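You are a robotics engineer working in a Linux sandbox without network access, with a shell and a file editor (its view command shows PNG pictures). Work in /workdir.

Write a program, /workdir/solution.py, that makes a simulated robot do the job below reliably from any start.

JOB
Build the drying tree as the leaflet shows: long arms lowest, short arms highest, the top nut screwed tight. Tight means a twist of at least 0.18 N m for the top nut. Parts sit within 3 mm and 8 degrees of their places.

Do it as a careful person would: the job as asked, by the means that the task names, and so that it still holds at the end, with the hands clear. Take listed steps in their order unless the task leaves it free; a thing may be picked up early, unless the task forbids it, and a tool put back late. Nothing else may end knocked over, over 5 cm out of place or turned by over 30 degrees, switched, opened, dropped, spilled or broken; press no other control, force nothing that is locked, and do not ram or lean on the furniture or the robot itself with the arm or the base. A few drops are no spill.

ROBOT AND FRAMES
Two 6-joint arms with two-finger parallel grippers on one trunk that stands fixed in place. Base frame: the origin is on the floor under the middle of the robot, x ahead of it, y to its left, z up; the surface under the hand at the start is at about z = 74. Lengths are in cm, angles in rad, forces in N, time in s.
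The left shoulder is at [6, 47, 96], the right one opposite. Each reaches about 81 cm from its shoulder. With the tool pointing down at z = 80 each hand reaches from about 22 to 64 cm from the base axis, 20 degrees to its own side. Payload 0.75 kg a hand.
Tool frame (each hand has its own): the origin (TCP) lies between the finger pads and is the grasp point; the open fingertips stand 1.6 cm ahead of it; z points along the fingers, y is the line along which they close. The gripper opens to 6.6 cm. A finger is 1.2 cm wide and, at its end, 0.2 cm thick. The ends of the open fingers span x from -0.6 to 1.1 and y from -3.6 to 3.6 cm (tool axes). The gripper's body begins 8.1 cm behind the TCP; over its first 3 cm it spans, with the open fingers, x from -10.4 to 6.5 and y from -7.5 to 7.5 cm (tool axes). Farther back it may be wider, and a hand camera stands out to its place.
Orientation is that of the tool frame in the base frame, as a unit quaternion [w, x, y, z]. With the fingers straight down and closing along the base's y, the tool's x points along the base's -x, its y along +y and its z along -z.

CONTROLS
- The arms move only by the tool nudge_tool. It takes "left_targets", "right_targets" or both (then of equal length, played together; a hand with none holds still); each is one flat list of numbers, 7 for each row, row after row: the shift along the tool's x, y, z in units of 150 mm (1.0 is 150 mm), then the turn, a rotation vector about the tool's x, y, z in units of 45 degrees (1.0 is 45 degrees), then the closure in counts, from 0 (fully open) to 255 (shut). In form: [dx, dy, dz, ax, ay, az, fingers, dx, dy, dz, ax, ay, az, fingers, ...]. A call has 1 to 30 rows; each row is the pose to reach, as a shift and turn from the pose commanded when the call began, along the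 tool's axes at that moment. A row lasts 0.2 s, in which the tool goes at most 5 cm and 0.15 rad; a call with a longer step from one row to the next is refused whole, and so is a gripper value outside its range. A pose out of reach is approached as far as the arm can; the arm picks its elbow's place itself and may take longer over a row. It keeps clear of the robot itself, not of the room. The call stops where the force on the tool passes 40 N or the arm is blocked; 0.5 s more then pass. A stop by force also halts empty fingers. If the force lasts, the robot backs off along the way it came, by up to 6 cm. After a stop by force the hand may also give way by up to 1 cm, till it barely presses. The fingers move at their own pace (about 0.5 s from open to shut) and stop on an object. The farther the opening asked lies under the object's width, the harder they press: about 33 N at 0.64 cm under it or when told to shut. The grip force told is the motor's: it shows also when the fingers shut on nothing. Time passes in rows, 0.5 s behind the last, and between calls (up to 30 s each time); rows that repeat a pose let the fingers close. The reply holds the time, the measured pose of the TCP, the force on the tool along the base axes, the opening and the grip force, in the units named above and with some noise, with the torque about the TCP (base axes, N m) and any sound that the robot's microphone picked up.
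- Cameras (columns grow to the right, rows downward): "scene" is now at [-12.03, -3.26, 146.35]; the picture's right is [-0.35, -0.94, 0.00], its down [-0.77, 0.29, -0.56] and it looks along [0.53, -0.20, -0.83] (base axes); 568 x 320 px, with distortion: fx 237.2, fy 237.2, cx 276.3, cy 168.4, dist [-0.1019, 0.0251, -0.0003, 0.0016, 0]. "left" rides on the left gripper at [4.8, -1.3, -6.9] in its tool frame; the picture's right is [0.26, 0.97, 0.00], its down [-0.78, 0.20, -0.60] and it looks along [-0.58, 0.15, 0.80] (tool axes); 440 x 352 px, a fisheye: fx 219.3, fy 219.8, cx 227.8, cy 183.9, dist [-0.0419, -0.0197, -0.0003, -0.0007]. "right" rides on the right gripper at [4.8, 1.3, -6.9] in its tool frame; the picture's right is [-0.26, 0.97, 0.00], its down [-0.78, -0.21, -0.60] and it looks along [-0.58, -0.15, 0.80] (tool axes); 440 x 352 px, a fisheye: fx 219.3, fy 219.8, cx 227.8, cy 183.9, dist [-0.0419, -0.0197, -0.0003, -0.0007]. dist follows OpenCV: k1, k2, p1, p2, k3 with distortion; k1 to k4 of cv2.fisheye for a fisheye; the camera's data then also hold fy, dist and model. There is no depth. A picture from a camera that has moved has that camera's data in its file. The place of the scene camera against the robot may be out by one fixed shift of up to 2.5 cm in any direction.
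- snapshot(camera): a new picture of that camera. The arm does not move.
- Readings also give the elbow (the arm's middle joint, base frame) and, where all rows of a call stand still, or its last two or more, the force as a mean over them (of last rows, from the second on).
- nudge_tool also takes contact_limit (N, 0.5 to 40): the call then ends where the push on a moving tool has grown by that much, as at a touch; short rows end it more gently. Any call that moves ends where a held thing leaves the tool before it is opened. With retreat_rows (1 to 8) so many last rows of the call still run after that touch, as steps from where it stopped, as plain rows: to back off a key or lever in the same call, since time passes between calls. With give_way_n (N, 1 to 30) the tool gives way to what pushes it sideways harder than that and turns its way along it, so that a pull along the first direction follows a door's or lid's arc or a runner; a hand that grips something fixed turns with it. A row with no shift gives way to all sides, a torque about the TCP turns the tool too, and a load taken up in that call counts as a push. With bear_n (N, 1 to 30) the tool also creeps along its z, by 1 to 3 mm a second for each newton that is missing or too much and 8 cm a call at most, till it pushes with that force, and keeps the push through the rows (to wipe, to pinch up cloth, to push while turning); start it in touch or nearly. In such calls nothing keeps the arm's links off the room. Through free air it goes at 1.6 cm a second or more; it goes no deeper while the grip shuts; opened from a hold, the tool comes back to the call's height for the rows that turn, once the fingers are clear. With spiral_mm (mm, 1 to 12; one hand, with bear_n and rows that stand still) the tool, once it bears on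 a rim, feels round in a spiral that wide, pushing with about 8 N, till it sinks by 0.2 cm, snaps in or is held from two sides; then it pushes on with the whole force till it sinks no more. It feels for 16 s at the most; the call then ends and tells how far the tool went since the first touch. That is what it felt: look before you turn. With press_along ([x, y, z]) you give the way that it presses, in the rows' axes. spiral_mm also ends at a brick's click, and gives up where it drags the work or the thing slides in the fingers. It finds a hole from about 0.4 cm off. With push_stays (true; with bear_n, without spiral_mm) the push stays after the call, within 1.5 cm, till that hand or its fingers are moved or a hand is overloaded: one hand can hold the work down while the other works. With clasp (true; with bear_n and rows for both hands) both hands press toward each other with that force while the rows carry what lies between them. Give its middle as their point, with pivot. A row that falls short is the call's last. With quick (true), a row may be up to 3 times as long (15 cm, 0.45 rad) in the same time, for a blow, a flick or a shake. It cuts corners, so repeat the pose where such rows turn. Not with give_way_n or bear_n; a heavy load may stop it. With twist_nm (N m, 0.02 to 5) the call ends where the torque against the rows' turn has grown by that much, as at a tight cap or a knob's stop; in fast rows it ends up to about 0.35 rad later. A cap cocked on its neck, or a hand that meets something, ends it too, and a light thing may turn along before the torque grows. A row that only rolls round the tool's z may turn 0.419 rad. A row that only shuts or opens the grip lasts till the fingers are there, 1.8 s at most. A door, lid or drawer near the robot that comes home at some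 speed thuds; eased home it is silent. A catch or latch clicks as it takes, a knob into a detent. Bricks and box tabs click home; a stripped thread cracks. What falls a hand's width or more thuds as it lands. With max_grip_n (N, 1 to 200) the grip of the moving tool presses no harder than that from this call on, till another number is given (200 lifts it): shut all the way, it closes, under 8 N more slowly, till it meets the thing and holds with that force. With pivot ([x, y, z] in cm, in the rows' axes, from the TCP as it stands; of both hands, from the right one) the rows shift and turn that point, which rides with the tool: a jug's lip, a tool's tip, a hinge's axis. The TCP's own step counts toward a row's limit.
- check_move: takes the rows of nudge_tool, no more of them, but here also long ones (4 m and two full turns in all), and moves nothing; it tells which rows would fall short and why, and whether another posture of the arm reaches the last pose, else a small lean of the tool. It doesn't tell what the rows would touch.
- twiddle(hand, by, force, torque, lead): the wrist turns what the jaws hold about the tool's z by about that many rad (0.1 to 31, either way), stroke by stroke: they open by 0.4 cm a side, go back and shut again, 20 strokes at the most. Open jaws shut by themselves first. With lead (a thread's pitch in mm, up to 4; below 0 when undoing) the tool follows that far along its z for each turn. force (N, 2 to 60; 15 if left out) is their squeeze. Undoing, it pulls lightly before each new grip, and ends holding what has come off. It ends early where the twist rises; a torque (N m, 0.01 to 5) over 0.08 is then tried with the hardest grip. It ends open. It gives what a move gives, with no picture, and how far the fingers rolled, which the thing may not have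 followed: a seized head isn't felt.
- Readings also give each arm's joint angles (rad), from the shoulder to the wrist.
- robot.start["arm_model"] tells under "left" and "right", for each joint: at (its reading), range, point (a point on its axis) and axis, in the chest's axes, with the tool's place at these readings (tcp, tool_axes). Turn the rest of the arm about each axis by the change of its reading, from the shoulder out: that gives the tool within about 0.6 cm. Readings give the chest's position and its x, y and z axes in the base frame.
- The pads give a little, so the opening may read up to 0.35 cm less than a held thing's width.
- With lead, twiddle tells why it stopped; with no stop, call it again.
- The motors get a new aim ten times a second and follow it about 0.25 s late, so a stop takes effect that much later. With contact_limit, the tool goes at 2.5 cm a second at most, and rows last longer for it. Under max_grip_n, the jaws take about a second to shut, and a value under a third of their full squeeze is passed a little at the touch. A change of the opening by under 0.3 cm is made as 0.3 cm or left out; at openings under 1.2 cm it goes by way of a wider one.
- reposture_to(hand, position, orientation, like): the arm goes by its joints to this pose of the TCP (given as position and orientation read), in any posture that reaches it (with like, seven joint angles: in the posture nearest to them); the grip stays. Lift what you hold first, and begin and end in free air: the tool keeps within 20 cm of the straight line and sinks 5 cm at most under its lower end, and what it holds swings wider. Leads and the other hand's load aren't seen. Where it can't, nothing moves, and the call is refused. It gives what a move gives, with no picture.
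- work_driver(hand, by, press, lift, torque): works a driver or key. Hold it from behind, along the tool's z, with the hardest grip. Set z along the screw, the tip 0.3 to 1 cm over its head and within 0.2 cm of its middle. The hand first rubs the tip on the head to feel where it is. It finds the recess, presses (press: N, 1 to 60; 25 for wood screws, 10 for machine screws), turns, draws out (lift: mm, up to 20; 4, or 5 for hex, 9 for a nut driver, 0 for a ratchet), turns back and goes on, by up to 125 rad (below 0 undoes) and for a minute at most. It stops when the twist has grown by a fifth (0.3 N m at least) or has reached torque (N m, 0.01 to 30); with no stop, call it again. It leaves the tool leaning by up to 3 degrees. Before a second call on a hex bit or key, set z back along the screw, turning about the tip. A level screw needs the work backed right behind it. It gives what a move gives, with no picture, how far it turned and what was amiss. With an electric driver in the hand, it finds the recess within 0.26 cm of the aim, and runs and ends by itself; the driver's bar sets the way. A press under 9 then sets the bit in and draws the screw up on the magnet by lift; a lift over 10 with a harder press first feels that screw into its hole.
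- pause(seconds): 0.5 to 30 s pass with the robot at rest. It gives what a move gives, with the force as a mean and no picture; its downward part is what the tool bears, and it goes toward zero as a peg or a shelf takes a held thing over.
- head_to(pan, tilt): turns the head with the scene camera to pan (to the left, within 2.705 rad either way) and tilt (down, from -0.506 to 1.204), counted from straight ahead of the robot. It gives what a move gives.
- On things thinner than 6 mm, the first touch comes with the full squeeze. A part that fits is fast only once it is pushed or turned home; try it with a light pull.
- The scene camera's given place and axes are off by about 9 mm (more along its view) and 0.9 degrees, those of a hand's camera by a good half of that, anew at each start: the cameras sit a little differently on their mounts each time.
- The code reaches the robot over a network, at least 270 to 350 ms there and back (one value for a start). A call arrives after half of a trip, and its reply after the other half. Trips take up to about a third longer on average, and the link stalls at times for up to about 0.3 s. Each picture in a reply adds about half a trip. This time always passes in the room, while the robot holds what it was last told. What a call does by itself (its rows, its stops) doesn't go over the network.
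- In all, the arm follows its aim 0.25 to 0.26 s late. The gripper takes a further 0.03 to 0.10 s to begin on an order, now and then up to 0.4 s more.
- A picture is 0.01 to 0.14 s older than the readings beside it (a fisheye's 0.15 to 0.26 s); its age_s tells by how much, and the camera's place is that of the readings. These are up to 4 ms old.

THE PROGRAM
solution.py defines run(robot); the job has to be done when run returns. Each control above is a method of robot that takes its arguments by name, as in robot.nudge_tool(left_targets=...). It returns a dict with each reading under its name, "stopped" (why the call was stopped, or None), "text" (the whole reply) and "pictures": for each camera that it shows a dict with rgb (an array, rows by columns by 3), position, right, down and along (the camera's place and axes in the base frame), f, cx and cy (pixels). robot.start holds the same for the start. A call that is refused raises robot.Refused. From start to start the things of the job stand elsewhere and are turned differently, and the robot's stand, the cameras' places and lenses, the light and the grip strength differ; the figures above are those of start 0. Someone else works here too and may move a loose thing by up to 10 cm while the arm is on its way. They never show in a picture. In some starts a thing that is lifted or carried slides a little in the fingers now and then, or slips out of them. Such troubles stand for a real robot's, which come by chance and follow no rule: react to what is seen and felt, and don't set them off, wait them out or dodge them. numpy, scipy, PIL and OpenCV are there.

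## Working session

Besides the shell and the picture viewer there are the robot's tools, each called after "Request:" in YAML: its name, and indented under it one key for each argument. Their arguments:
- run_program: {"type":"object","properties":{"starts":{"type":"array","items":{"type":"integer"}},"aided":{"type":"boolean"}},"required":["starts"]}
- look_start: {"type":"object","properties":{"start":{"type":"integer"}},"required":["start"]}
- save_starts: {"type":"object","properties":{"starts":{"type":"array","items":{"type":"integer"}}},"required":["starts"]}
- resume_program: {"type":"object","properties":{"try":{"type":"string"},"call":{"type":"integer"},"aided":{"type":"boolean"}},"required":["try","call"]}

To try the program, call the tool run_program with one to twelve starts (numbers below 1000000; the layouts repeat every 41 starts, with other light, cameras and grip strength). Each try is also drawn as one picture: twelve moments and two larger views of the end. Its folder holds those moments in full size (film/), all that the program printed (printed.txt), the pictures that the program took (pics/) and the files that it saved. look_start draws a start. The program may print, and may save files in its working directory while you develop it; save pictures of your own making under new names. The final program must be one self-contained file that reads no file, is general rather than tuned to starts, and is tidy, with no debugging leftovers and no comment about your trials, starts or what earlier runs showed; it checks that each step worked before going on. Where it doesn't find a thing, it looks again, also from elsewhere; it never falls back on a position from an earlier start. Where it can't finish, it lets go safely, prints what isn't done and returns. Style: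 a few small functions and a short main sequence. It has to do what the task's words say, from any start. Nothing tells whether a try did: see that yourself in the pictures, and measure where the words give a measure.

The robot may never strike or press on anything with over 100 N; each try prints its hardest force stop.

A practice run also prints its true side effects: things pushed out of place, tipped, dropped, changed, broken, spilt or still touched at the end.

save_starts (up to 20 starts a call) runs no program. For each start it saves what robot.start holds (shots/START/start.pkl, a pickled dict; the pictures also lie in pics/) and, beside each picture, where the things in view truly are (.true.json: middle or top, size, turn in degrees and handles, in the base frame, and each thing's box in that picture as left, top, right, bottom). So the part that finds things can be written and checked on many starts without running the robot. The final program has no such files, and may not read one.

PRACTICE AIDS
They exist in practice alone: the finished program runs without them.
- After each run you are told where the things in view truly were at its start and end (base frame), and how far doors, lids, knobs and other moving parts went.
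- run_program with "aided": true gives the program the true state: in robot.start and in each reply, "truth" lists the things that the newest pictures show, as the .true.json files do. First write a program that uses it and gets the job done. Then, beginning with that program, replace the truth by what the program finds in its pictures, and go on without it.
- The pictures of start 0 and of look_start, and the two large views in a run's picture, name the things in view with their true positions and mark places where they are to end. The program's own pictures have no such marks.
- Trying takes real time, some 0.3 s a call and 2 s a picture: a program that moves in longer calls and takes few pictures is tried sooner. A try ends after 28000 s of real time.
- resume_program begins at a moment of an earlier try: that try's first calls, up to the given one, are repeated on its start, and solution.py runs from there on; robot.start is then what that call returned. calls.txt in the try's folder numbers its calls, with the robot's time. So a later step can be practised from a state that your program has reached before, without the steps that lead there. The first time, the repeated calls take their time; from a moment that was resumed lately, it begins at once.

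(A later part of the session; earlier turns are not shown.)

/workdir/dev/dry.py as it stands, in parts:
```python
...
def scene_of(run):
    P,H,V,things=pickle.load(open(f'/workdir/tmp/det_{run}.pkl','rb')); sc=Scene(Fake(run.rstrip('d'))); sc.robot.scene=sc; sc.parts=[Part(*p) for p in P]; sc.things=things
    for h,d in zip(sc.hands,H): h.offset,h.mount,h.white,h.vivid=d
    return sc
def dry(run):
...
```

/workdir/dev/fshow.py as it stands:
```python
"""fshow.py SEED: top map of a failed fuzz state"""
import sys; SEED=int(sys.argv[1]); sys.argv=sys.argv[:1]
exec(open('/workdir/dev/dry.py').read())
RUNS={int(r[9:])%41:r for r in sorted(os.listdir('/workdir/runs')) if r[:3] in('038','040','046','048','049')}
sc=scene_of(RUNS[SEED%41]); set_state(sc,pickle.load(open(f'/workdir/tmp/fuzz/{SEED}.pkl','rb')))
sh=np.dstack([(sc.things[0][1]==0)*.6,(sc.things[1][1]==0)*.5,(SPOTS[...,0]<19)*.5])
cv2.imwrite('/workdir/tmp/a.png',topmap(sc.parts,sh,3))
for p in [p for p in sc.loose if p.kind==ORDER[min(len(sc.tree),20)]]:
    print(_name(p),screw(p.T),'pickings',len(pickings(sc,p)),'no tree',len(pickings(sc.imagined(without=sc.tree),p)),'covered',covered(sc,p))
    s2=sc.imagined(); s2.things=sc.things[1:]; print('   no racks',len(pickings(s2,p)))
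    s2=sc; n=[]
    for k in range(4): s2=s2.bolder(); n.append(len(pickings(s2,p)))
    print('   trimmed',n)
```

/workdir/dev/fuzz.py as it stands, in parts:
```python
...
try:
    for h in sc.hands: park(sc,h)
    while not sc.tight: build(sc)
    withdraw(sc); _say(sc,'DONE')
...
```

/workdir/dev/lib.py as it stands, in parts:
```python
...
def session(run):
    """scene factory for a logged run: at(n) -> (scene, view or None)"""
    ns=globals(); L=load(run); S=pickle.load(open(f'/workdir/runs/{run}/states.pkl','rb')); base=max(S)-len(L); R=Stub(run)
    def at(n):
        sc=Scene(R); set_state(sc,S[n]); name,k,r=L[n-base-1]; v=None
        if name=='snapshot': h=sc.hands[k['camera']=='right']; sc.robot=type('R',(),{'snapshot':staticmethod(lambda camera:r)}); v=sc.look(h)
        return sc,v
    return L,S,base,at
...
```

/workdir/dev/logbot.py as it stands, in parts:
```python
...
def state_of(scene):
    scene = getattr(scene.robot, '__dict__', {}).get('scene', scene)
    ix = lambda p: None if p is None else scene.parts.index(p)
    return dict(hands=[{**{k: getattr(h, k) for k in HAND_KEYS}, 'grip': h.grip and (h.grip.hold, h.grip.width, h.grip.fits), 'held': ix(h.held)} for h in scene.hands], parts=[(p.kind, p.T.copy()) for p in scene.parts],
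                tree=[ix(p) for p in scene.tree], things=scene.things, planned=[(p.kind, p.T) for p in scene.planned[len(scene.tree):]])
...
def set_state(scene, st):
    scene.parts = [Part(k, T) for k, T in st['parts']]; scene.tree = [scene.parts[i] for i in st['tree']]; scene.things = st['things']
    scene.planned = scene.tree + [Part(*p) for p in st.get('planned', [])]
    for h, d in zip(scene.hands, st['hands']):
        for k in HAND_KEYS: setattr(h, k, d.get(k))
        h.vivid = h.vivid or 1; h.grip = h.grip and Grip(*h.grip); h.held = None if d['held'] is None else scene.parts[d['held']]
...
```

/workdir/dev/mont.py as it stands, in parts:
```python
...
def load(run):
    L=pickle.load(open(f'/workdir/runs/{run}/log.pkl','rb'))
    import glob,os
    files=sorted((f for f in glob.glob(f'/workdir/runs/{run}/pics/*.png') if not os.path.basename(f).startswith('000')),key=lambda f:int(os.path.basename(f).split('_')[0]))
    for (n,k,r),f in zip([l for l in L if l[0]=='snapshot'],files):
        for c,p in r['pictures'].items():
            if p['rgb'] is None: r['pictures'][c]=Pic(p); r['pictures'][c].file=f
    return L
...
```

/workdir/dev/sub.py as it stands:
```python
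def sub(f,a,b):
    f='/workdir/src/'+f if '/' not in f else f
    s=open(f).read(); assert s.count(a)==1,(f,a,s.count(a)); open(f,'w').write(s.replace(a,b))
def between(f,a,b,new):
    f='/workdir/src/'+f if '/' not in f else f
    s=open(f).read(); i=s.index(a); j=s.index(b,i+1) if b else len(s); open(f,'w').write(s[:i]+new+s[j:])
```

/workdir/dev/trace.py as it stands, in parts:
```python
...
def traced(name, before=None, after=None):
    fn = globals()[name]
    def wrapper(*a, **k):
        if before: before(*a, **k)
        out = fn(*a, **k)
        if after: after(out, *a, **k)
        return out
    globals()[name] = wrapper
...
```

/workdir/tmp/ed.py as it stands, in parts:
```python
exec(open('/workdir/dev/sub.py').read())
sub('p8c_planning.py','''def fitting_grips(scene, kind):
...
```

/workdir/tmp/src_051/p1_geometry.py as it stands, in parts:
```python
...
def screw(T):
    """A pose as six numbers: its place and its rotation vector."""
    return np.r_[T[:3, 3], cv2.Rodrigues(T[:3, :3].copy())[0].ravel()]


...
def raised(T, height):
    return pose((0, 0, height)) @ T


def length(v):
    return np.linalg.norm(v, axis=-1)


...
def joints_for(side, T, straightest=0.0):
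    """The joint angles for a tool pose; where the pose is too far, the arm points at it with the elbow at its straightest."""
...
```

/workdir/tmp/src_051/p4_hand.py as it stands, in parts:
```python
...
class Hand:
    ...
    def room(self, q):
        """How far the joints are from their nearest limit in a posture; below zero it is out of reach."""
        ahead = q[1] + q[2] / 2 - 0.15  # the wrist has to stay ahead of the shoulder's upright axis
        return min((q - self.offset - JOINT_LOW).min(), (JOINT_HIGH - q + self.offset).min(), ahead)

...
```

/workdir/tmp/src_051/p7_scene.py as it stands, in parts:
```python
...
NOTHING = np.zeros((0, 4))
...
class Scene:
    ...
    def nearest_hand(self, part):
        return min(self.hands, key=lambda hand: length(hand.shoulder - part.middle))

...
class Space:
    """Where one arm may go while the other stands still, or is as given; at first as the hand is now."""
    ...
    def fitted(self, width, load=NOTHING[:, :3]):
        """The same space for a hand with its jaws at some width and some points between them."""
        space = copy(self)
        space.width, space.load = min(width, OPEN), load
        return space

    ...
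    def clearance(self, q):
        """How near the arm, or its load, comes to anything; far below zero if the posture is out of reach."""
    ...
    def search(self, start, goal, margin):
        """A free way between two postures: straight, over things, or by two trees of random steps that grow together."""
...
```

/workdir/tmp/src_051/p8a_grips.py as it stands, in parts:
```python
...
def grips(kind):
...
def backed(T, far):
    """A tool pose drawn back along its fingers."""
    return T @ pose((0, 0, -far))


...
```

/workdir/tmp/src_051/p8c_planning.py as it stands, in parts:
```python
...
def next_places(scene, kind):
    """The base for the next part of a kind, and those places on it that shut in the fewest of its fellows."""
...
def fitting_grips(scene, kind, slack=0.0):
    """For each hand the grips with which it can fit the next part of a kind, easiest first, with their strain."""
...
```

```bash
cd /workdir && grep -c "cannot be taken" tmp/fuzz/*.txt | grep -v ":0"; for k in 73 110; do grep "site\|dragged" tmp/fuzz/$k.txt; grep -A14 -m1 "21 nut" tmp/fuzz/$k.txt | cut -c1-150; done; grep -A26 -m1 "14 medium" tmp/fuzz/98.txt | cut -c1-150;  grep -A8 -m1 "21 nut" tmp/fuzz/67.txt | cut -c1-150
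```

```text
tmp/fuzz/110.txt:2
tmp/fuzz/111.txt:1
tmp/fuzz/73.txt:7
tmp/fuzz/98.txt:6
[4|12s|19c]   site [31.12  7.87  0.18] from [47.76  3.21  0.06]
[110|236s|35c]   site [31.12  7.87  0.18] from [34.54 10.25  0.21]
[137|283s|36c]   dragged to [31.43  7.63  0.15] goal [31.12  7.87  0.18]
[185|402s|40c]   site [31.12  7.87  0.18] from [31.43  7.63  0.15]
[212|449s|42c]   dragged to [30.98  8.    0.19] goal [31.12  7.87  0.18]
[1147|2598s|120c] 21 nut
[1150|2606s|120c]   take nut@48,-23,76(up 0.0) right tilt 47 w3.3 - at [ 0.  -0.   2.6]
[1177|2658s|136c]   put nut@40,-10,76
[1177|2658s|136c]   take nut@40,-10,76 right tilt 11 w3.3 - at [0.  0.  2.6]
[1201|2702s|151c]   put nut@42,-12,76
[1201|2702s|152c]   take nut@42,-12,76 right tilt 0 w3.3 - at [0.  0.  2.6]
[1232|2770s|167c]   put nut@42,-12,76
[1232|2770s|168c]   take nut@42,-12,76 right tilt 0 w3.3 fit at [0.  0.  2.6]
[1260|2833s|183c]   put nut@41,-19,76
[1260|2833s|184c]   take nut@41,-19,76 right tilt 0 w3.3 - at [0.  0.  2.6]
[1284|2874s|199c]   put nut@41,-15,76
[1284|2874s|199c] TROUBLE Trouble: the nut cannot be taken so that it can be fitted  <build add_part fetch>
[1304|2930s|201c] 21 nut
[1304|2930s|202c]   take nut@41,-15,76 right tilt 0 w3.3 fit at [0.  0.  2.6]
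[1328|2978s|217c]   put nut@42,-17,76
[2|9s|9c]   site [31.12  7.87  0.96] from [39.09  4.6   1.52]
[29|57s|10c]   dragged to [35.01  6.45  1.78] goal [35.11  6.24  1.63]
[60|114s|12c]   dragged to [31.07  8.23  1.76] goal [31.12  7.87  1.75]
[122|251s|33c]   site [31.12  7.87  2.53] from [31.07  8.23  1.76]
[174|378s|39c]   site [31.12  7.87  0.96] from [36.06 -0.3   1.72]
[203|430s|41c]   dragged to [33.4   3.84  1.72] goal [33.59  3.78  1.73]
[232|489s|43c]   dragged to [30.91  8.17  1.78] goal [31.12  7.87  1.75]
[266|565s|50c]   site [31.12  7.87  2.53] from [30.91  8.17  1.78]
[294|616s|52c]   dragged to [31.46  7.74  1.77] goal [31.12  7.87  1.75]
[1599|3550s|157c] 21 nut
[1602|3559s|157c]   take nut@42,-1,76 right tilt 45 w3.3 - at [-0.   0.   2.6]
[1629|3613s|173c]   put nut@50,-7,76
[1629|3613s|174c]   take nut@50,-7,76 right tilt 11 w3.3 - at [ 0.  -0.   2.5]
[1660|3671s|190c]   put nut@47,-13,76
[1660|3671s|190c]   take nut@47,-13,76 right tilt 0 w3.3 - at [0.  0.  2.6]
[1685|3716s|206c]   put nut@45,-15,76
[1685|3716s|206c]   take nut@45,-15,76 right tilt 0 w3.3 - at [0.  0.  2.6]
[1712|3768s|221c]   put nut@49,-14,76
[1712|3768s|222c]   take nut@49,-14,76 right tilt 0 w3.3 fit at [0.  0.  2.6]
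[1740|3817s|237c]   put nut@49,-15,76
[1740|3817s|237c] TROUBLE Trouble: the nut cannot be taken so that it can be fitted  <build add_part fetch>
[1760|3874s|239c] 21 nut
[1760|3874s|240c]   take nut@49,-15,76 right tilt 0 w3.3 - at [0.  0.  2.6]
[1783|3916s|255c]   put nut@47,-15,76
[631|1450s|51c] 14 medium arm
[631|1450s|51c]   take medium arm@30,23,76 left tilt 23 w1.2 fit at [0.5 0.  0.8]
[651|1486s|52c] TROUBLE Dropped: the medium arm has slipped from the left hand  <build add_part put_on line_up travel follow follow play>
[677|1555s|54c]   found medium arm@30,24,77(up -1.0)
[677|1555s|54c] 14 medium arm
[677|1555s|55c]   take short arm@29,30,77 left tilt 1 w1.2 - at [ 5.5 -0.   0.8]
[704|1613s|60c]   put short arm@35,43,75
[704|1613s|61c]   take short arm@35,43,75 left tilt 9 w1.2 fit at [0.5 0.  0.8]
[728|1660s|66c]   put short arm@37,45,75
[728|1660s|66c]   take short arm@37,45,75 left tilt 9 w1.2 - at [3.  0.  0.8]
[750|1698s|71c]   put short arm@40,42,75
[750|1698s|72c]   take short arm@40,42,75 left tilt 3 w1.2 - at [5.5 0.  0.8]
[772|1734s|77c]   put short arm@43,47,75
[772|1734s|77c]   take short arm@43,47,75 left tilt 3 w1.2 fit at [0.5 0.  0.8]
[794|1769s|82c]   put short arm@43,47,75
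[794|1769s|82c] TROUBLE Trouble: the medium arm cannot be taken so that it can be fitted  <build add_part fetch>
[815|1833s|85c] 14 medium arm
[815|1833s|85c]   take short arm@43,47,75 left tilt 3 w1.2 - at [3.  0.  0.8]
[838|1875s|90c]   put short arm@45,47,75
[838|1875s|91c]   take short arm@45,47,75 left tilt 3 w1.2 - at [3.  0.  0.8]
[862|1918s|96c]   put short arm@46,47,75
[862|1918s|96c]   take short arm@46,47,75 left tilt 3 w1.2 - at [5.5 0.  0.8]
[884|1953s|102c]   put short arm@46,46,75
[884|1953s|102c]   take short arm@46,46,75 left tilt 3 w1.2 - at [5.5 0.  0.8]
[908|1996s|107c]   put short arm@49,46,75
[908|1996s|107c]   take short arm@49,46,75 left tilt 3 w1.2 - at [5.5 0.  0.8]
[925|2027s|112c] TROUBLE Dropped: the short arm has slipped from the left hand  <build add_part fetch set_down travel follow follow play>
[1113|2497s|131c] 21 nut
[1113|2497s|137c] TROUBLE NoWay: no hand can get at the nut  <build add_part fetch lift lift lift lift>
[1135|2564s|140c] 21 nut
[1135|2564s|146c] TROUBLE NoWay: no hand can get at the nut  <build add_part fetch lift lift lift lift>
[1154|2618s|148c] 21 nut
[1154|2618s|155c] TROUBLE NoWay: no hand can get at the nut  <build add_part fetch lift lift lift lift>
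[1176|2681s|157c] 21 nut
[1176|2681s|164c] TROUBLE NoWay: no hand can get at the nut  <build add_part fetch lift lift lift lift>
[1193|2730s|166c] 21 nut
```

```bash
cd /workdir && cat > tmp/n1.py <<'EOF'
import sys; sys.argv=sys.argv[:1]
exec(open('/workdir/dev/dry.py').read())
def show(sc):
    base,places=next_places(sc,'nut'); print('base',screw(base.T),[ (p.kind,p.T[:3,3].round(2).tolist()) for p in sc.tree[-5:]])
    h=sc.nearest_hand(base); g=[g for g in grips('nut') if g.fits][0]; sp=Space(sc,h,[h.fellow.held],NOTHING).fitted(g.width+1); print(h.side,'D',length((base.T[:3,3]-h.shoulder)[:2]),length(((base.T@places[0])[:3,3]-h.shoulder)[:2]),h.offset)
    for pl in places[::2]:
        T=base.T@pl@g.tool; Q=[joints_for(h.side,P) for P in (T,backed(T,3),raised(T,2.1))]; print([ (round(h.room(q),2),round(sp.clearance(q),2)) for q in Q])
    print({h.side:len(v) for h,v in fitting_grips(sc,'nut').items()})
L,S,base,at=session('051_start531'); show(at(1406)[0])
RUNS={int(r[9:])%41:r for r in sorted(os.listdir('/workdir/runs')) if r[:3] in('038','040','046','048','049')}
for SEED in (73,):
    sc=scene_of(RUNS[SEED%41]); set_state(sc,pickle.load(open(f'/workdir/tmp/fuzz/{SEED}.pkl','rb'))); show(sc)
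EOF
python3 tmp/n1.py | sed 's/np.float64//g'; for k in 67 98; do python3 dev/fshow.py $k; cp tmp/a.png tmp/f$k.png; done; python3 -c "
import cv2,numpy as np
cv2.imwrite('tmp/a.png',np.vstack([cv2.imread(f'tmp/f{k}.png')[100:] for k in (67,98)]))"; grep nut tmp/fuzz/67.txt | head -5
```

```text
base [30.92 -8.62 96.14 -0.02  0.07  2.25] [('hub', [30.97, -8.31, 103.66]), ('short arm', [32.23, -9.92, 105.61]), ('short arm', [29.33, -9.6, 105.63]), ('short arm', [29.65, -6.71, 105.7]), ('short arm', [32.55, -7.03, 105.69])]
right D 45.75683982765849 46.326656601809695 [ 0.   -0.   -0.01 -0.01  0.03 -0.02]
[((0.19), (1.23)), ((-0.08), -9.0), ((0.06), (-0.33))]
[((0.21), (1.18)), ((0.0), (-0.03)), ((0.09), (0.42))]
[((0.05), (-3.89)), ((0.02), (-5.68)), ((0.05), (-5.14))]
[((0.2), (1.28)), ((-0.01), (-0.91)), ((0.08), (0.19))]
[((0.19), (1.22)), ((-0.2), -9.0), ((0.05), (0.68))]
[((0.18), (1.37)), ((-0.2), -9.0), ((0.04), (3.26))]
{'left': 0, 'right': 0}
base [30.84  7.97 96.02  0.    0.   -0.59] [('hub', [30.84, 7.94, 103.52]), ('short arm', [29.13, 9.07, 105.53]), ('short arm', [29.7, 6.22, 105.52]), ('short arm', [32.56, 6.79, 105.52]), ('short arm', [31.99, 9.65, 105.53])]
left D 46.26516286045124 46.30102175691001 [ 0.   -0.    0.   -0.06  0.03  0.01]
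[((0.29), (1.48)), ((0.13), (3.43)), ((0.19), (3.38))]
[((0.3), (1.48)), ((0.15), (0.69)), ((0.2), (1.33))]
[((0.31), (0.1)), ((0.16), (-0.91)), ((0.21), (-0.61))]
[((0.27), (-1.63)), ((0.17), (-2.92)), ((0.22), (-2.53))]
[((0.31), (1.48)), ((0.15), (0.76)), ((0.2), (1.39))]
[((0.29), (1.48)), ((0.13), (2.43)), ((0.19), (3.02))]
{'left': 16, 'right': 0}
nut@27,-5,76 [27.   -4.92 74.    0.    0.    2.81] pickings 0 no tree 173 covered False
   no racks 0
   trimmed [0, 0, 0, 0]
medium arm@30,24,77(up -1.0) [22.3  23.85 77.55 -3.12  0.04  0.  ] pickings 0 no tree 0 covered False
   no racks 0
   trimmed [0, 8, 29, 40]
[175|355s|33c]   take nut@62,-33,76 right tilt 11 w3.3 - at [0.  0.  2.6]
[199|401s|47c]   put nut@27,-8,76
[303|667s|55c]   take nut@27,-8,76 left tilt 11 w3.3 - at [-0.   0.   2.6]
[329|714s|66c]   put nut@28,-6,76
[329|714s|67c]   take nut@28,-6,76 left tilt 11 w3.3 - at [ 0.  -0.   2.6]
```

View /workdir/tmp/a.png

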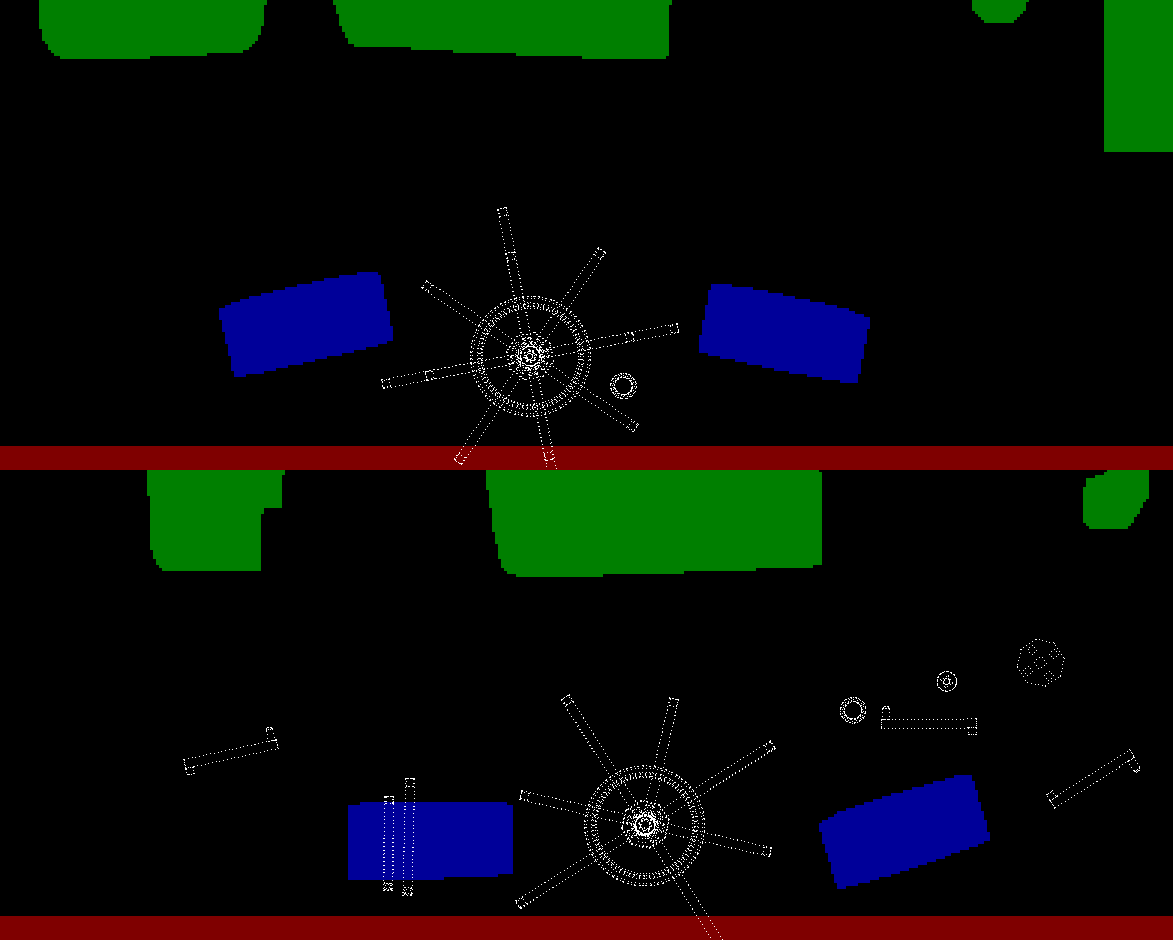

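```bash
cd /workdir && pkill -f "xargs -P2"; pkill -f dev/fuzz.py; python3 - <<'EOF'
exec(open('dev/sub.py').read())
sub('/workdir/dev/fuzz.py',"try:\n    for h in sc.hands: park","""def _dump(s,h):
    if os.environ.get('DUMP') and h.held.kind==os.environ['DUMP']: pickle.dump((state_of(sc),[(p.kind,p.T) for p in sc.planned]),open(f'/workdir/tmp/fuzz/{SEED}_{sc.robot.n}.pkl','wb'))
traced('best_spot',_dump)
try:
    for h in sc.hands: park""")
EOF
(DUMP=nut timeout 75 python3 dev/fuzz.py 67 > /dev/null &) ; DUMP=nut timeout 170 python3 dev/fuzz.py 73 >/dev/null; ls tmp/fuzz/*_*.pkl; head -42 tmp/fuzz/67.txt | cut -c1-120; for k in 73 110 111; do echo; grep nut tmp/fuzz/$k.txt | head -12 | cut -c1-120; done; grep -l "site \[31.12  7.87\|site \[3[0-9.]* *1[0-9]\.\|site \[3[0-9.]* *[0-9]\." runs/0[345]*/trace.txt | sed 's/.*start//; s/\/.*//' | awk '{print $1%41}' | sort -nu | tr '\n' ' '
```

```text
tmp/fuzz/67_190.pkl
tmp/fuzz/67_321.pkl
tmp/fuzz/73_1166.pkl
tmp/fuzz/73_1194.pkl
tmp/fuzz/73_231.pkl
tmp/fuzz/73_576.pkl
tmp/fuzz/73_603.pkl
===== 048_start436
[2|9s|1c] 1 foot
[2|9s|8c]   site [31.12  7.87  0.96] from [48.24 11.06  1.35]
[2|9s|9c]   take hub@29,2,75 right tilt 0 w5.9 fit at [-0.   0.   1.2]
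[27|58s|16c]   put hub@47,-47,75
[29|64s|16c]   take medium arm@34,15,74(up -0.0) left tilt 0 w1.2 - at [11.8  0.2  0.6]
[54|111s|24c]   put medium arm@56,47,75(up 0.0)
[54|111s|24c]   take foot@48,11,77 left tilt 0 w2.6 fit at [-0.   0.   2.2]
[80|157s|25c] TROUBLE Lost: the foot was moved by someone  <build place_foot drag examine find_near>
[109|234s|27c]   found foot@43,14,77
[109|234s|27c] 1 foot
[109|234s|29c]   site [31.12  7.87  0.96] from [43.32 13.86  0.83]
[109|234s|29c]   take foot@43,14,77 left tilt 0 w2.6 fit at [-0.   0.   2.2]
[139|286s|31c]   dragged to [37.27 11.    0.93] goal [37.22 10.87  0.9 ]
[139|286s|31c]   take foot@37,11,77 left tilt 11 w2.6 fit at [0.  0.  2.2]
[173|348s|33c]   dragged to [30.85  7.65  0.98] goal [31.12  7.87  0.96]
[173|348s|33c] 2 dish
[175|355s|33c]   take nut@62,-33,76 right tilt 11 w3.3 - at [0.  0.  2.6]
[199|401s|47c]   put nut@27,-8,76
[201|409s|49c]   take dish@60,30,75 left tilt 0 w3.6 fit at [ 0.  -0.   1.3]
[225|454s|51c]   lined up left tilt 1 room 0.25
[232|496s|51c] 3 post
[235|506s|52c]   take post@56,-7,80 right tilt 23 w1.2 fit at [-0.  -0.   9.5]
[261|554s|53c]   lined up right tilt 22 room 0.39
[267|579s|53c] 4 hub
[267|579s|54c]   take hub@31,-46,75 right tilt 11 w5.9 fit at [0.  0.  1.2]
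[294|631s|55c]   lined up right tilt 12 room 0.35
[300|657s|55c] 5 long arm
[303|667s|55c]   take nut@27,-8,76 left tilt 11 w3.3 - at [-0.   0.   2.6]
[329|714s|66c]   put nut@28,-6,76
[329|714s|67c]   take nut@28,-6,76 left tilt 11 w3.3 - at [ 0.  -0.   2.6]
[355|758s|76c]   put nut@27,-5,76
[355|758s|76c]   take long arm@40,29,77 left tilt 1 w1.2 fit at [0.5 0.  0.8]
[383|809s|78c]   lined up left tilt 3 room 0.72
[389|834s|78c] 6 long arm
[389|834s|78c]   take long arm@39,32,77 left tilt 1 w1.2 fit at [0.5 0.  0.8]
[414|878s|80c]   lined up left tilt 0 room 0.67
[420|903s|80c] 7 long arm
[422|910s|80c]   take long arm@38,-18,77 right tilt 23 w1.2 fit at [0.5 0.  0.9]
[445|952s|81c]   lined up right tilt 22 room 0.37
[451|977s|81c] 8 long arm
[451|977s|82c]   take long arm@37,-22,77 right tilt 12 w1.2 fit at [0.5 0.  0.8]

[139|290s|36c]   take nut@57,-20,76 right tilt 11 w3.3 - at [ 0.  -0.   2.6]
[153|315s|37c] TROUBLE Dropped: the nut has slipped from the right hand  <build add_part clear_away lift glide shift pla
[185|402s|39c]   found nut@60,-28,76(up 0.0)
[215|459s|42c]   take nut@60,-28,76(up 0.0) right tilt 11 w3.3 - at [-0.   0.   2.5]
[240|507s|49c]   put nut@38,-10,76(up 0.3)
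[559|1254s|68c]   take nut@38,-10,76(up 0.3) right tilt 7 w3.3 - at [0.  0.  2.6]
[585|1302s|76c]   put nut@43,-26,76(up 0.3)
[585|1302s|76c]   take nut@43,-26,76(up 0.3) right tilt 11 w3.3 - at [0.  0.  2.5]
[611|1357s|84c]   put nut@48,-23,76(up 0.0)
[1147|2598s|120c] 21 nut
[1150|2606s|120c]   take nut@48,-23,76(up 0.0) right tilt 47 w3.3 - at [ 0.  -0.   2.6]
[1177|2658s|136c]   put nut@40,-10,76

[62|122s|12c]   take nut@36,-48,76 right tilt 11 w3.3 - at [ 0.  -0.   2.6]
[86|167s|26c]   put nut@42,-1,76
[1599|3550s|157c] 21 nut
[1602|3559s|157c]   take nut@42,-1,76 right tilt 45 w3.3 - at [-0.   0.   2.6]
[1629|3613s|173c]   put nut@50,-7,76
[1629|3613s|174c]   take nut@50,-7,76 right tilt 11 w3.3 - at [ 0.  -0.   2.5]
[1660|3671s|190c]   put nut@47,-13,76
[1660|3671s|190c]   take nut@47,-13,76 right tilt 0 w3.3 - at [0.  0.  2.6]
[1685|3716s|206c]   put nut@45,-15,76
[1685|3716s|206c]   take nut@45,-15,76 right tilt 0 w3.3 - at [0.  0.  2.6]
[1712|3768s|221c]   put nut@49,-14,76
[1712|3768s|222c]   take nut@49,-14,76 right tilt 0 w3.3 fit at [0.  0.  2.6]

[1051|2416s|79c] 21 nut
[1051|2416s|79c]   take nut@54,-49,76 right tilt 0 w3.3 - at [0.  0.  2.6]
[1076|2459s|87c]   put nut@52,-50,76
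[1076|2459s|88c]   take nut@52,-50,76 right tilt 0 w3.3 fit at [0.  0.  2.6]
[1100|2501s|96c]   put nut@51,-48,76
[1100|2501s|97c]   take nut@51,-48,76 right tilt 0 w3.3 - at [0.  0.  2.6]
[1123|2538s|105c]   put nut@50,-48,76
[1123|2538s|106c]   take nut@50,-48,76 right tilt 0 w3.3 fit at [0.  0.  2.6]
[1149|2586s|114c]   put nut@48,-48,76
[1149|2586s|115c]   take nut@48,-48,76 right tilt 0 w3.3 - at [0.  0.  2.6]
[1173|2631s|123c]   put nut@47,-48,76
[1173|2631s|123c] TROUBLE Trouble: the nut cannot be taken so that it can be fitted  <build add_part fetch>
0 1 3 4 5 6 7 8 9 10 11 12 13 14 15 16 17 18 19 20 21 22 23 24 25 26 27 28 29 30 31 32 33 34 35 37 38 39 40 
```

```bash
cd /workdir && python3 - <<'EOF'
import glob,re
out={}
for f in sorted(glob.glob('runs/0[345]*/trace.txt')):
    t=open(f).read(); m=re.search(r'site \[\s*(\S+)\s+(\S+)',t)
    if m and float(m[2])>0: print(int(re.search(r'start(\d+)',f)[1])%41,f[5:-10],re.findall(r'(take nut@\S+ \w+ tilt \d+|put nut@\S+|21 nut)',t))
for f in sorted(glob.glob('tmp/fuzz/*.txt')):
    t=open(f).read(); m=re.search(r'site \[\s*(\S+)\s+(\S+)',t)
    if m and float(m[2])>0: print(int(f[9:-4])%41,f[4:-4],' '.join(re.findall(r'(take nut@\S+ \w+ tilt \d+|put nut@\S+|21 nut)',t)).replace('nut@','').replace(',76','')[:230])
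EOF
```

```text
4 032_start4 ['take nut@55,-35 right tilt 0', 'put nut@29,-4']
4 033_start4 ['take nut@55,-35 right tilt 0', 'take nut@59,-40 right tilt 0', 'put nut@31,-5', 'take nut@31,-5 left tilt 11', 'put nut@52,18', '21 nut', 'take nut@52,18 left tilt 0']
12 034_start12 ['take nut@70,-40,76 right tilt 22', 'put nut@41,1,76', 'take nut@41,1,76 left tilt 11', 'put nut@52,19,76', '21 nut', 'take nut@52,19,76 left tilt 0']
13 034_start13 ['take nut@71,-40,76 right tilt 34', 'put nut@45,6,76', 'take nut@45,6,76 left tilt 11', 'put nut@54,19,76', 'take nut@54,19,76 left tilt 0', 'put nut@53,21,76', 'take nut@53,21,76 left tilt 0', 'put nut@53,20,76', 'take nut@53,20,76 left tilt 0', 'put nut@53,22,76', 'take nut@53,22,76 left tilt 0', 'put nut@54,24,76', 'take nut@54,24,76 left tilt 0', 'put nut@54,24,76', 'take nut@53,24,76 left tilt 0', 'put nut@53,24,76', 'take nut@53,24,76 left tilt 0', 'put nut@53,22,76', 'take nut@53,22,76 left tilt 0', 'put nut@53,22,76', 'take nut@53,22,76 left tilt 0', 'put nut@53,21,76', 'take nut@53,21,76 left tilt 0', 'put nut@54,20,76', 'take nut@53,20,76 left tilt 0', 'put nut@54,21,76', 'take nut@54,21,76 left tilt 0', 'put nut@53,20,76', 'take nut@53,20,76 left tilt 0', 'put nut@54,23,76', 'take nut@54,23,76 left tilt 0', 'put nut@55,23,76', 'take nut@55,23,76 left tilt 0', 'put nut@52,26,76', 'take nut@52,26,76 left tilt 0', 'put nut@51,26,76', 'take nut@51,26,76 left tilt 0', 'put nut@50,24,76', 'take nut@50,24,76 left tilt 0', 'put nut@52,26,76', 'take nut@52,26,76 left tilt 0', 'put nut@53,23,76', 'take nut@53,23,76 left tilt 0', 'put nut@53,22,76', 'take nut@53,22,76 left tilt 0', 'put nut@53,20,76', 'take nut@53,20,76 left tilt 0', 'put nut@54,21,76', 'take nut@54,21,76 left tilt 0', 'put nut@56,22,76', 'take nut@56,22,76 left tilt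 0', 'put nut@54,22,76', 'take nut@54,22,76 left tilt 0', 'put nut@57,23,76', 'take nut@57,23,76 left tilt 0', 'put nut@56,26,76', 'take nut@56,26,76 left tilt 0', 'put nut@57,26,76', 'take nut@57,26,76 left tilt 0', 'put nut@57,26,76', 'take nut@57,26,76 left tilt 0', 'put nut@57,27,76', 'take nut@57,27,76 left tilt 0', 'put nut@56,29,76']
14 034_start14 ['take nut@52,-33,76 right tilt 0', 'put nut@27,-4,76', 'take nut@27,-4,76 left tilt 0', 'put nut@53,19,76', '21 nut', 'take nut@53,19,76 left tilt 0', '21 nut', 'take nut@31,8,108 right tilt 33', 'put nut@49,-13,76', '21 nut', '21 nut', '21 nut', '21 nut']
17 034_start17 ['take nut@56,-45,76 right tilt 0', 'put nut@28,-6,76', 'take nut@28,-6,76 left tilt 11', 'put nut@47,6,76', 'take nut@47,6,76 left tilt 11', 'put nut@51,27,76', '21 nut', 'take nut@51,27,76 left tilt 0', '21 nut', 'take nut@31,8,108 right tilt 33', 'put nut@47,-8,76', 'take nut@47,-8,76 right tilt 23', '21 nut', '21 nut', '21 nut', '21 nut', '21 nut']
26 037_start26 ['take nut@63,-33,76 right tilt 11', 'put nut@45,-3,76', 'take nut@45,-3,76 left tilt 23', 'put nut@52,23,76']
28 037_start28 ['take nut@36,-48,76 right tilt 11', 'put nut@34,-4,76', 'take nut@34,-4,76 left tilt 11', 'put nut@52,35,76', '21 nut', 'take nut@52,35,76 left tilt 0']
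32 038_start32 ['take nut@57,-19,76 right tilt 11', 'put nut@29,-4,76', 'take nut@29,-4,76 left tilt 0', 'put nut@51,31,76', '21 nut', 'take nut@51,31,76 left tilt 0']
34 038_start34 ['take nut@46,-28,76 right tilt 11', 'put nut@42,-5,76', 'take nut@42,-5,76 left tilt 34', 'put nut@58,27,76', '21 nut', 'take nut@58,27,76 left tilt 0']
22 040_start63 ['take nut@69,-41,76 right tilt 23', 'put nut@28,-7,76', 'take nut@28,-7,76 left tilt 11', 'put nut@51,23,76', '21 nut', 'take nut@51,23,76 left tilt 0']
17 046_start222 ['take nut@55,-45,76 right tilt 0', 'put nut@28,-5,76', 'take nut@28,-5,76 left tilt 0', 'put nut@51,19,76', '21 nut', 'take nut@51,18,76 left tilt 0']
4 046_start250 ['take nut@55,-35,76 right tilt 0', 'put nut@27,-4,76', 'take nut@27,-4,76 left tilt 0', 'put nut@54,18,76', '21 nut', 'take nut@54,18,76 left tilt 0']
13 047_start13 ['take nut@71,-40,76 right tilt 34', 'put nut@27,-6,76', 'take nut@27,-6,76 left tilt 0', 'put nut@53,22,76', 'take nut@53,22,76 left tilt 0', 'put nut@54,20,76', 'take nut@54,20,76 left tilt 0', 'put nut@55,20,76', 'take nut@55,20,76 left tilt 0', 'put nut@54,20,76', 'take nut@54,20,76 left tilt 0', 'put nut@53,21,76', 'take nut@53,21,76 left tilt 0', 'put nut@54,21,76']
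14 047_start14 ['take nut@51,-33,76 right tilt 0', 'put nut@32,-5,76', 'take nut@32,-5,76 left tilt 0', 'put nut@44,27,76(up', 'put nut@52,25,76', 'take nut@52,25,76 left tilt 0', 'put nut@53,26,76']
26 047_start26 ['take nut@63,-33,76 right tilt 11', 'put nut@38,-7,76', 'take nut@37,-7,76 left tilt 23', 'put nut@61,24,76', 'take nut@61,24,76 left tilt 11', 'take nut@61,24,76 left tilt 11', 'put nut@60,26,76', 'take nut@60,26,76 left tilt 11', 'put nut@58,33,76', 'take nut@58,33,76 left tilt 0', 'put nut@58,35,76', 'take nut@58,35,76 left tilt 0', 'put nut@59,33,76', 'take nut@60,33,76 left tilt 0', 'put nut@59,31,76', 'take nut@59,31,76 left tilt 0', 'put nut@59,31,76', 'take nut@59,31,76 left tilt 0', 'put nut@59,31,76', 'take nut@59,31,76 left tilt 0', 'put nut@58,30,76', 'take nut@58,30,76 left tilt 0', 'put nut@59,31,76', 'take nut@59,31,76 left tilt 0', 'put nut@58,31,76', 'take nut@58,31,76 left tilt 0', 'put nut@59,30,76', 'take nut@59,30,76 left tilt 0']
13 048_start423 ['take nut@71,-40,76 right tilt 34', 'put nut@28,-7,76', 'take nut@28,-7,76 left tilt 11', 'put nut@53,26,76', '21 nut', 'take nut@53,26,76 left tilt 0']
14 048_start424 ['take nut@51,-33,76 right tilt 0', 'put nut@27,-4,76', 'take nut@27,-4,76 left tilt 0', 'put nut@55,22,76', '21 nut', 'take nut@55,22,76 left tilt 0']
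26 048_start436 ['take nut@63,-33,76 right tilt 11', 'put nut@27,-7,76', 'take nut@27,-7,76 left tilt 11', 'put nut@51,23,76', '21 nut', 'take nut@51,23,76 left tilt 0']
12 049_start504 ['take nut@70,-40,76 right tilt 23', 'put nut@42,2,76', 'take nut@42,2,76 left tilt 11', 'put nut@54,21,76', '21 nut', 'take nut@54,21,76 left tilt 0']
28 049_start520 ['take nut@36,-48,76 right tilt 11', 'put nut@44,1,76', 'take nut@44,1,76 left tilt 11', '21 nut', '21 nut', '21 nut', '21 nut', '21 nut']
12 050_start12 []
4 051_start537 ['take nut@55,-35,76 right tilt 0', 'put nut@32,-4,76', 'take nut@32,-4,76 left tilt 0', 'put nut@54,18,76', '21 nut', 'take nut@54,18,76 left tilt 0']
12 051_start545 ['take nut@70,-40,76 right tilt 23', 'put nut@42,2,76', 'take nut@42,2,76 left tilt 11', 'put nut@52,23,76', '21 nut', 'take nut@52,23,76 left tilt 0']
22 fuzz/104 take 69,-41 right tilt 23 put 42,3 take 42,3 left tilt 0 put 51,23 21 nut take 51,23 left tilt 0
26 fuzz/108 take 63,-33 right tilt 11 put 27,-8 take 27,-8 left tilt 11 put 52,21 21 nut take 52,21 left tilt 0 21 nut take 44,18 left tilt 23 put 51,25 take 51,25 left tilt 0
28 fuzz/110 take 36,-48 right tilt 11 put 42,-1 21 nut take 42,-1 right tilt 45 put 50,-7 take 50,-7 right tilt 11 put 47,-13 take 47,-13 right tilt 0 put 45,-15 take 45,-15 right tilt 0 put 49,-14 take 49,-14 right tilt 0 put 49,-15 21 nut t
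32 fuzz/114 take 57,-19 right tilt 11 put 45,2 take 45,2 left tilt 11 put 51,30
12 fuzz/12 take 70,-40 right tilt 23 put 44,2 take 44,2 left tilt 11 put 51,32
13 fuzz/13 take 71,-40 right tilt 34 put 46,5 take 46,5 left tilt 11 put 51,18 21 nut take 51,18 left tilt 0
14 fuzz/14 take 51,-33 right tilt 0 put 33,-4 take 33,-4 left tilt 11 put 51,21 21 nut take 51,21 left tilt 0
17 fuzz/17 take 55,-45 right tilt 0 put 40,-0 take 40,-0 left tilt 11 put 51,19 21 nut take 51,19 left tilt 0
22 fuzz/22 take 69,-41 right tilt 23 take 65,-43 right tilt 11 put 40,-6(up take 43,-6 left tilt 23 put 50,24 21 nut take 50,24 left tilt 0
26 fuzz/26 take 63,-33 right tilt 11 put 40,0 take 40,0 left tilt 11 put 29,-6 take 29,-6 left tilt 11 put 52,21 21 nut take 52,21 left tilt 0
28 fuzz/28 take 36,-48 right tilt 11 put 40,-1 take 40,-1 left tilt 11 put 49,50 21 nut take 49,50 left tilt 0
32 fuzz/32 take 57,-19 right tilt 11 put 43,0 take 43,0 left tilt 11 put 50,30 21 nut take 50,30 left tilt 0
34 fuzz/34 take 45,-28 right tilt 11 put 39,-2 take 39,-2 left tilt 11 put 51,42 21 nut take 51,42 left tilt 0
4 fuzz/4 take 55,-35 right tilt 0 put 32,-5 take 32,-5 left tilt 11 put 52,39 21 nut take 52,39 left tilt 0
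4 fuzz/45 take 55,-35 right tilt 0 put 28,-4 take 28,-4 left tilt 0 put 53,19 21 nut take 53,19 left tilt 0
12 fuzz/53 take 70,-40 right tilt 23 put 42,0 take 42,0 left tilt 11 put 50,21 21 nut take 50,21 left tilt 0
13 fuzz/54 take 71,-40 right tilt 34 take 69,-41 right tilt 22 put 45,-3 take 45,-3 left tilt 23 put 54,24 21 nut take 54,24 left tilt 0
14 fuzz/55 take 51,-32 right tilt 0 put 34,-4 take 34,-4 left tilt 11 put 51,25 21 nut take 51,25 left tilt 0
17 fuzz/58 take 55,-45 right tilt 0 put 39,-1 take 39,-1 left tilt 11 put 52,21 21 nut take 52,21 left tilt 0
22 fuzz/63 take 69,-41 right tilt 23 put 27,-7 take 27,-7 left tilt 11 put 54,21 21 nut take 54,21 left tilt 0
26 fuzz/67 take 62,-33 right tilt 11 put 27,-8 take 27,-8 left tilt 11 put 28,-6 take 28,-6 left tilt 11 put 27,-5 21 nut 21 nut 21 nut 21 nut 21 nut 21 nut 21 nut 21 nut 21 nut 21 nut
28 fuzz/69 take 36,-48 right tilt 0 take 33,-53 right tilt 0 put 40,-1 take 40,-1 left tilt 11 put 50,49 21 nut take 50,49 left tilt 0
32 fuzz/73 take 57,-20 right tilt 11 put 38,-10(up put 43,-26(up put 48,-23(up 21 nut put 40,-10 take 40,-10 right tilt 11 put 42,-12 take 42,-12 right tilt 0 put 42,-12 take 42,-12 right tilt 0 put 41,-19 take 41,-19 right tilt 0 put 41,-15
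34 fuzz/75 take 45,-28 right tilt 0 put 40,-2 take 40,-2 left tilt 23 put 49,37 21 nut take 49,37 left tilt 0
4 fuzz/86 take 55,-35 right tilt 0 put 39,-2 take 39,-2 left tilt 11 put 54,17 21 nut take 54,17 left tilt 0
12 fuzz/94 take 70,-40 right tilt 23 put 42,2 take 42,2 left tilt 11 put 51,18 21 nut take 51,18 left tilt 0
13 fuzz/95 take 71,-40 right tilt 22 put 45,3 take 45,3 left tilt 23 put 53,20 21 nut take 53,20 left tilt 0
14 fuzz/96 take 52,-33 right tilt 0 take 47,-37 right tilt 0 put 27,-5 take 27,-5 left tilt 0 put 52,21 21 nut take 52,21 left tilt 0
17 fuzz/99 take 55,-45 right tilt 0 put 28,-4 take 28,-4 left tilt 0 put 52,20 21 nut take 52,20 left tilt 0
```

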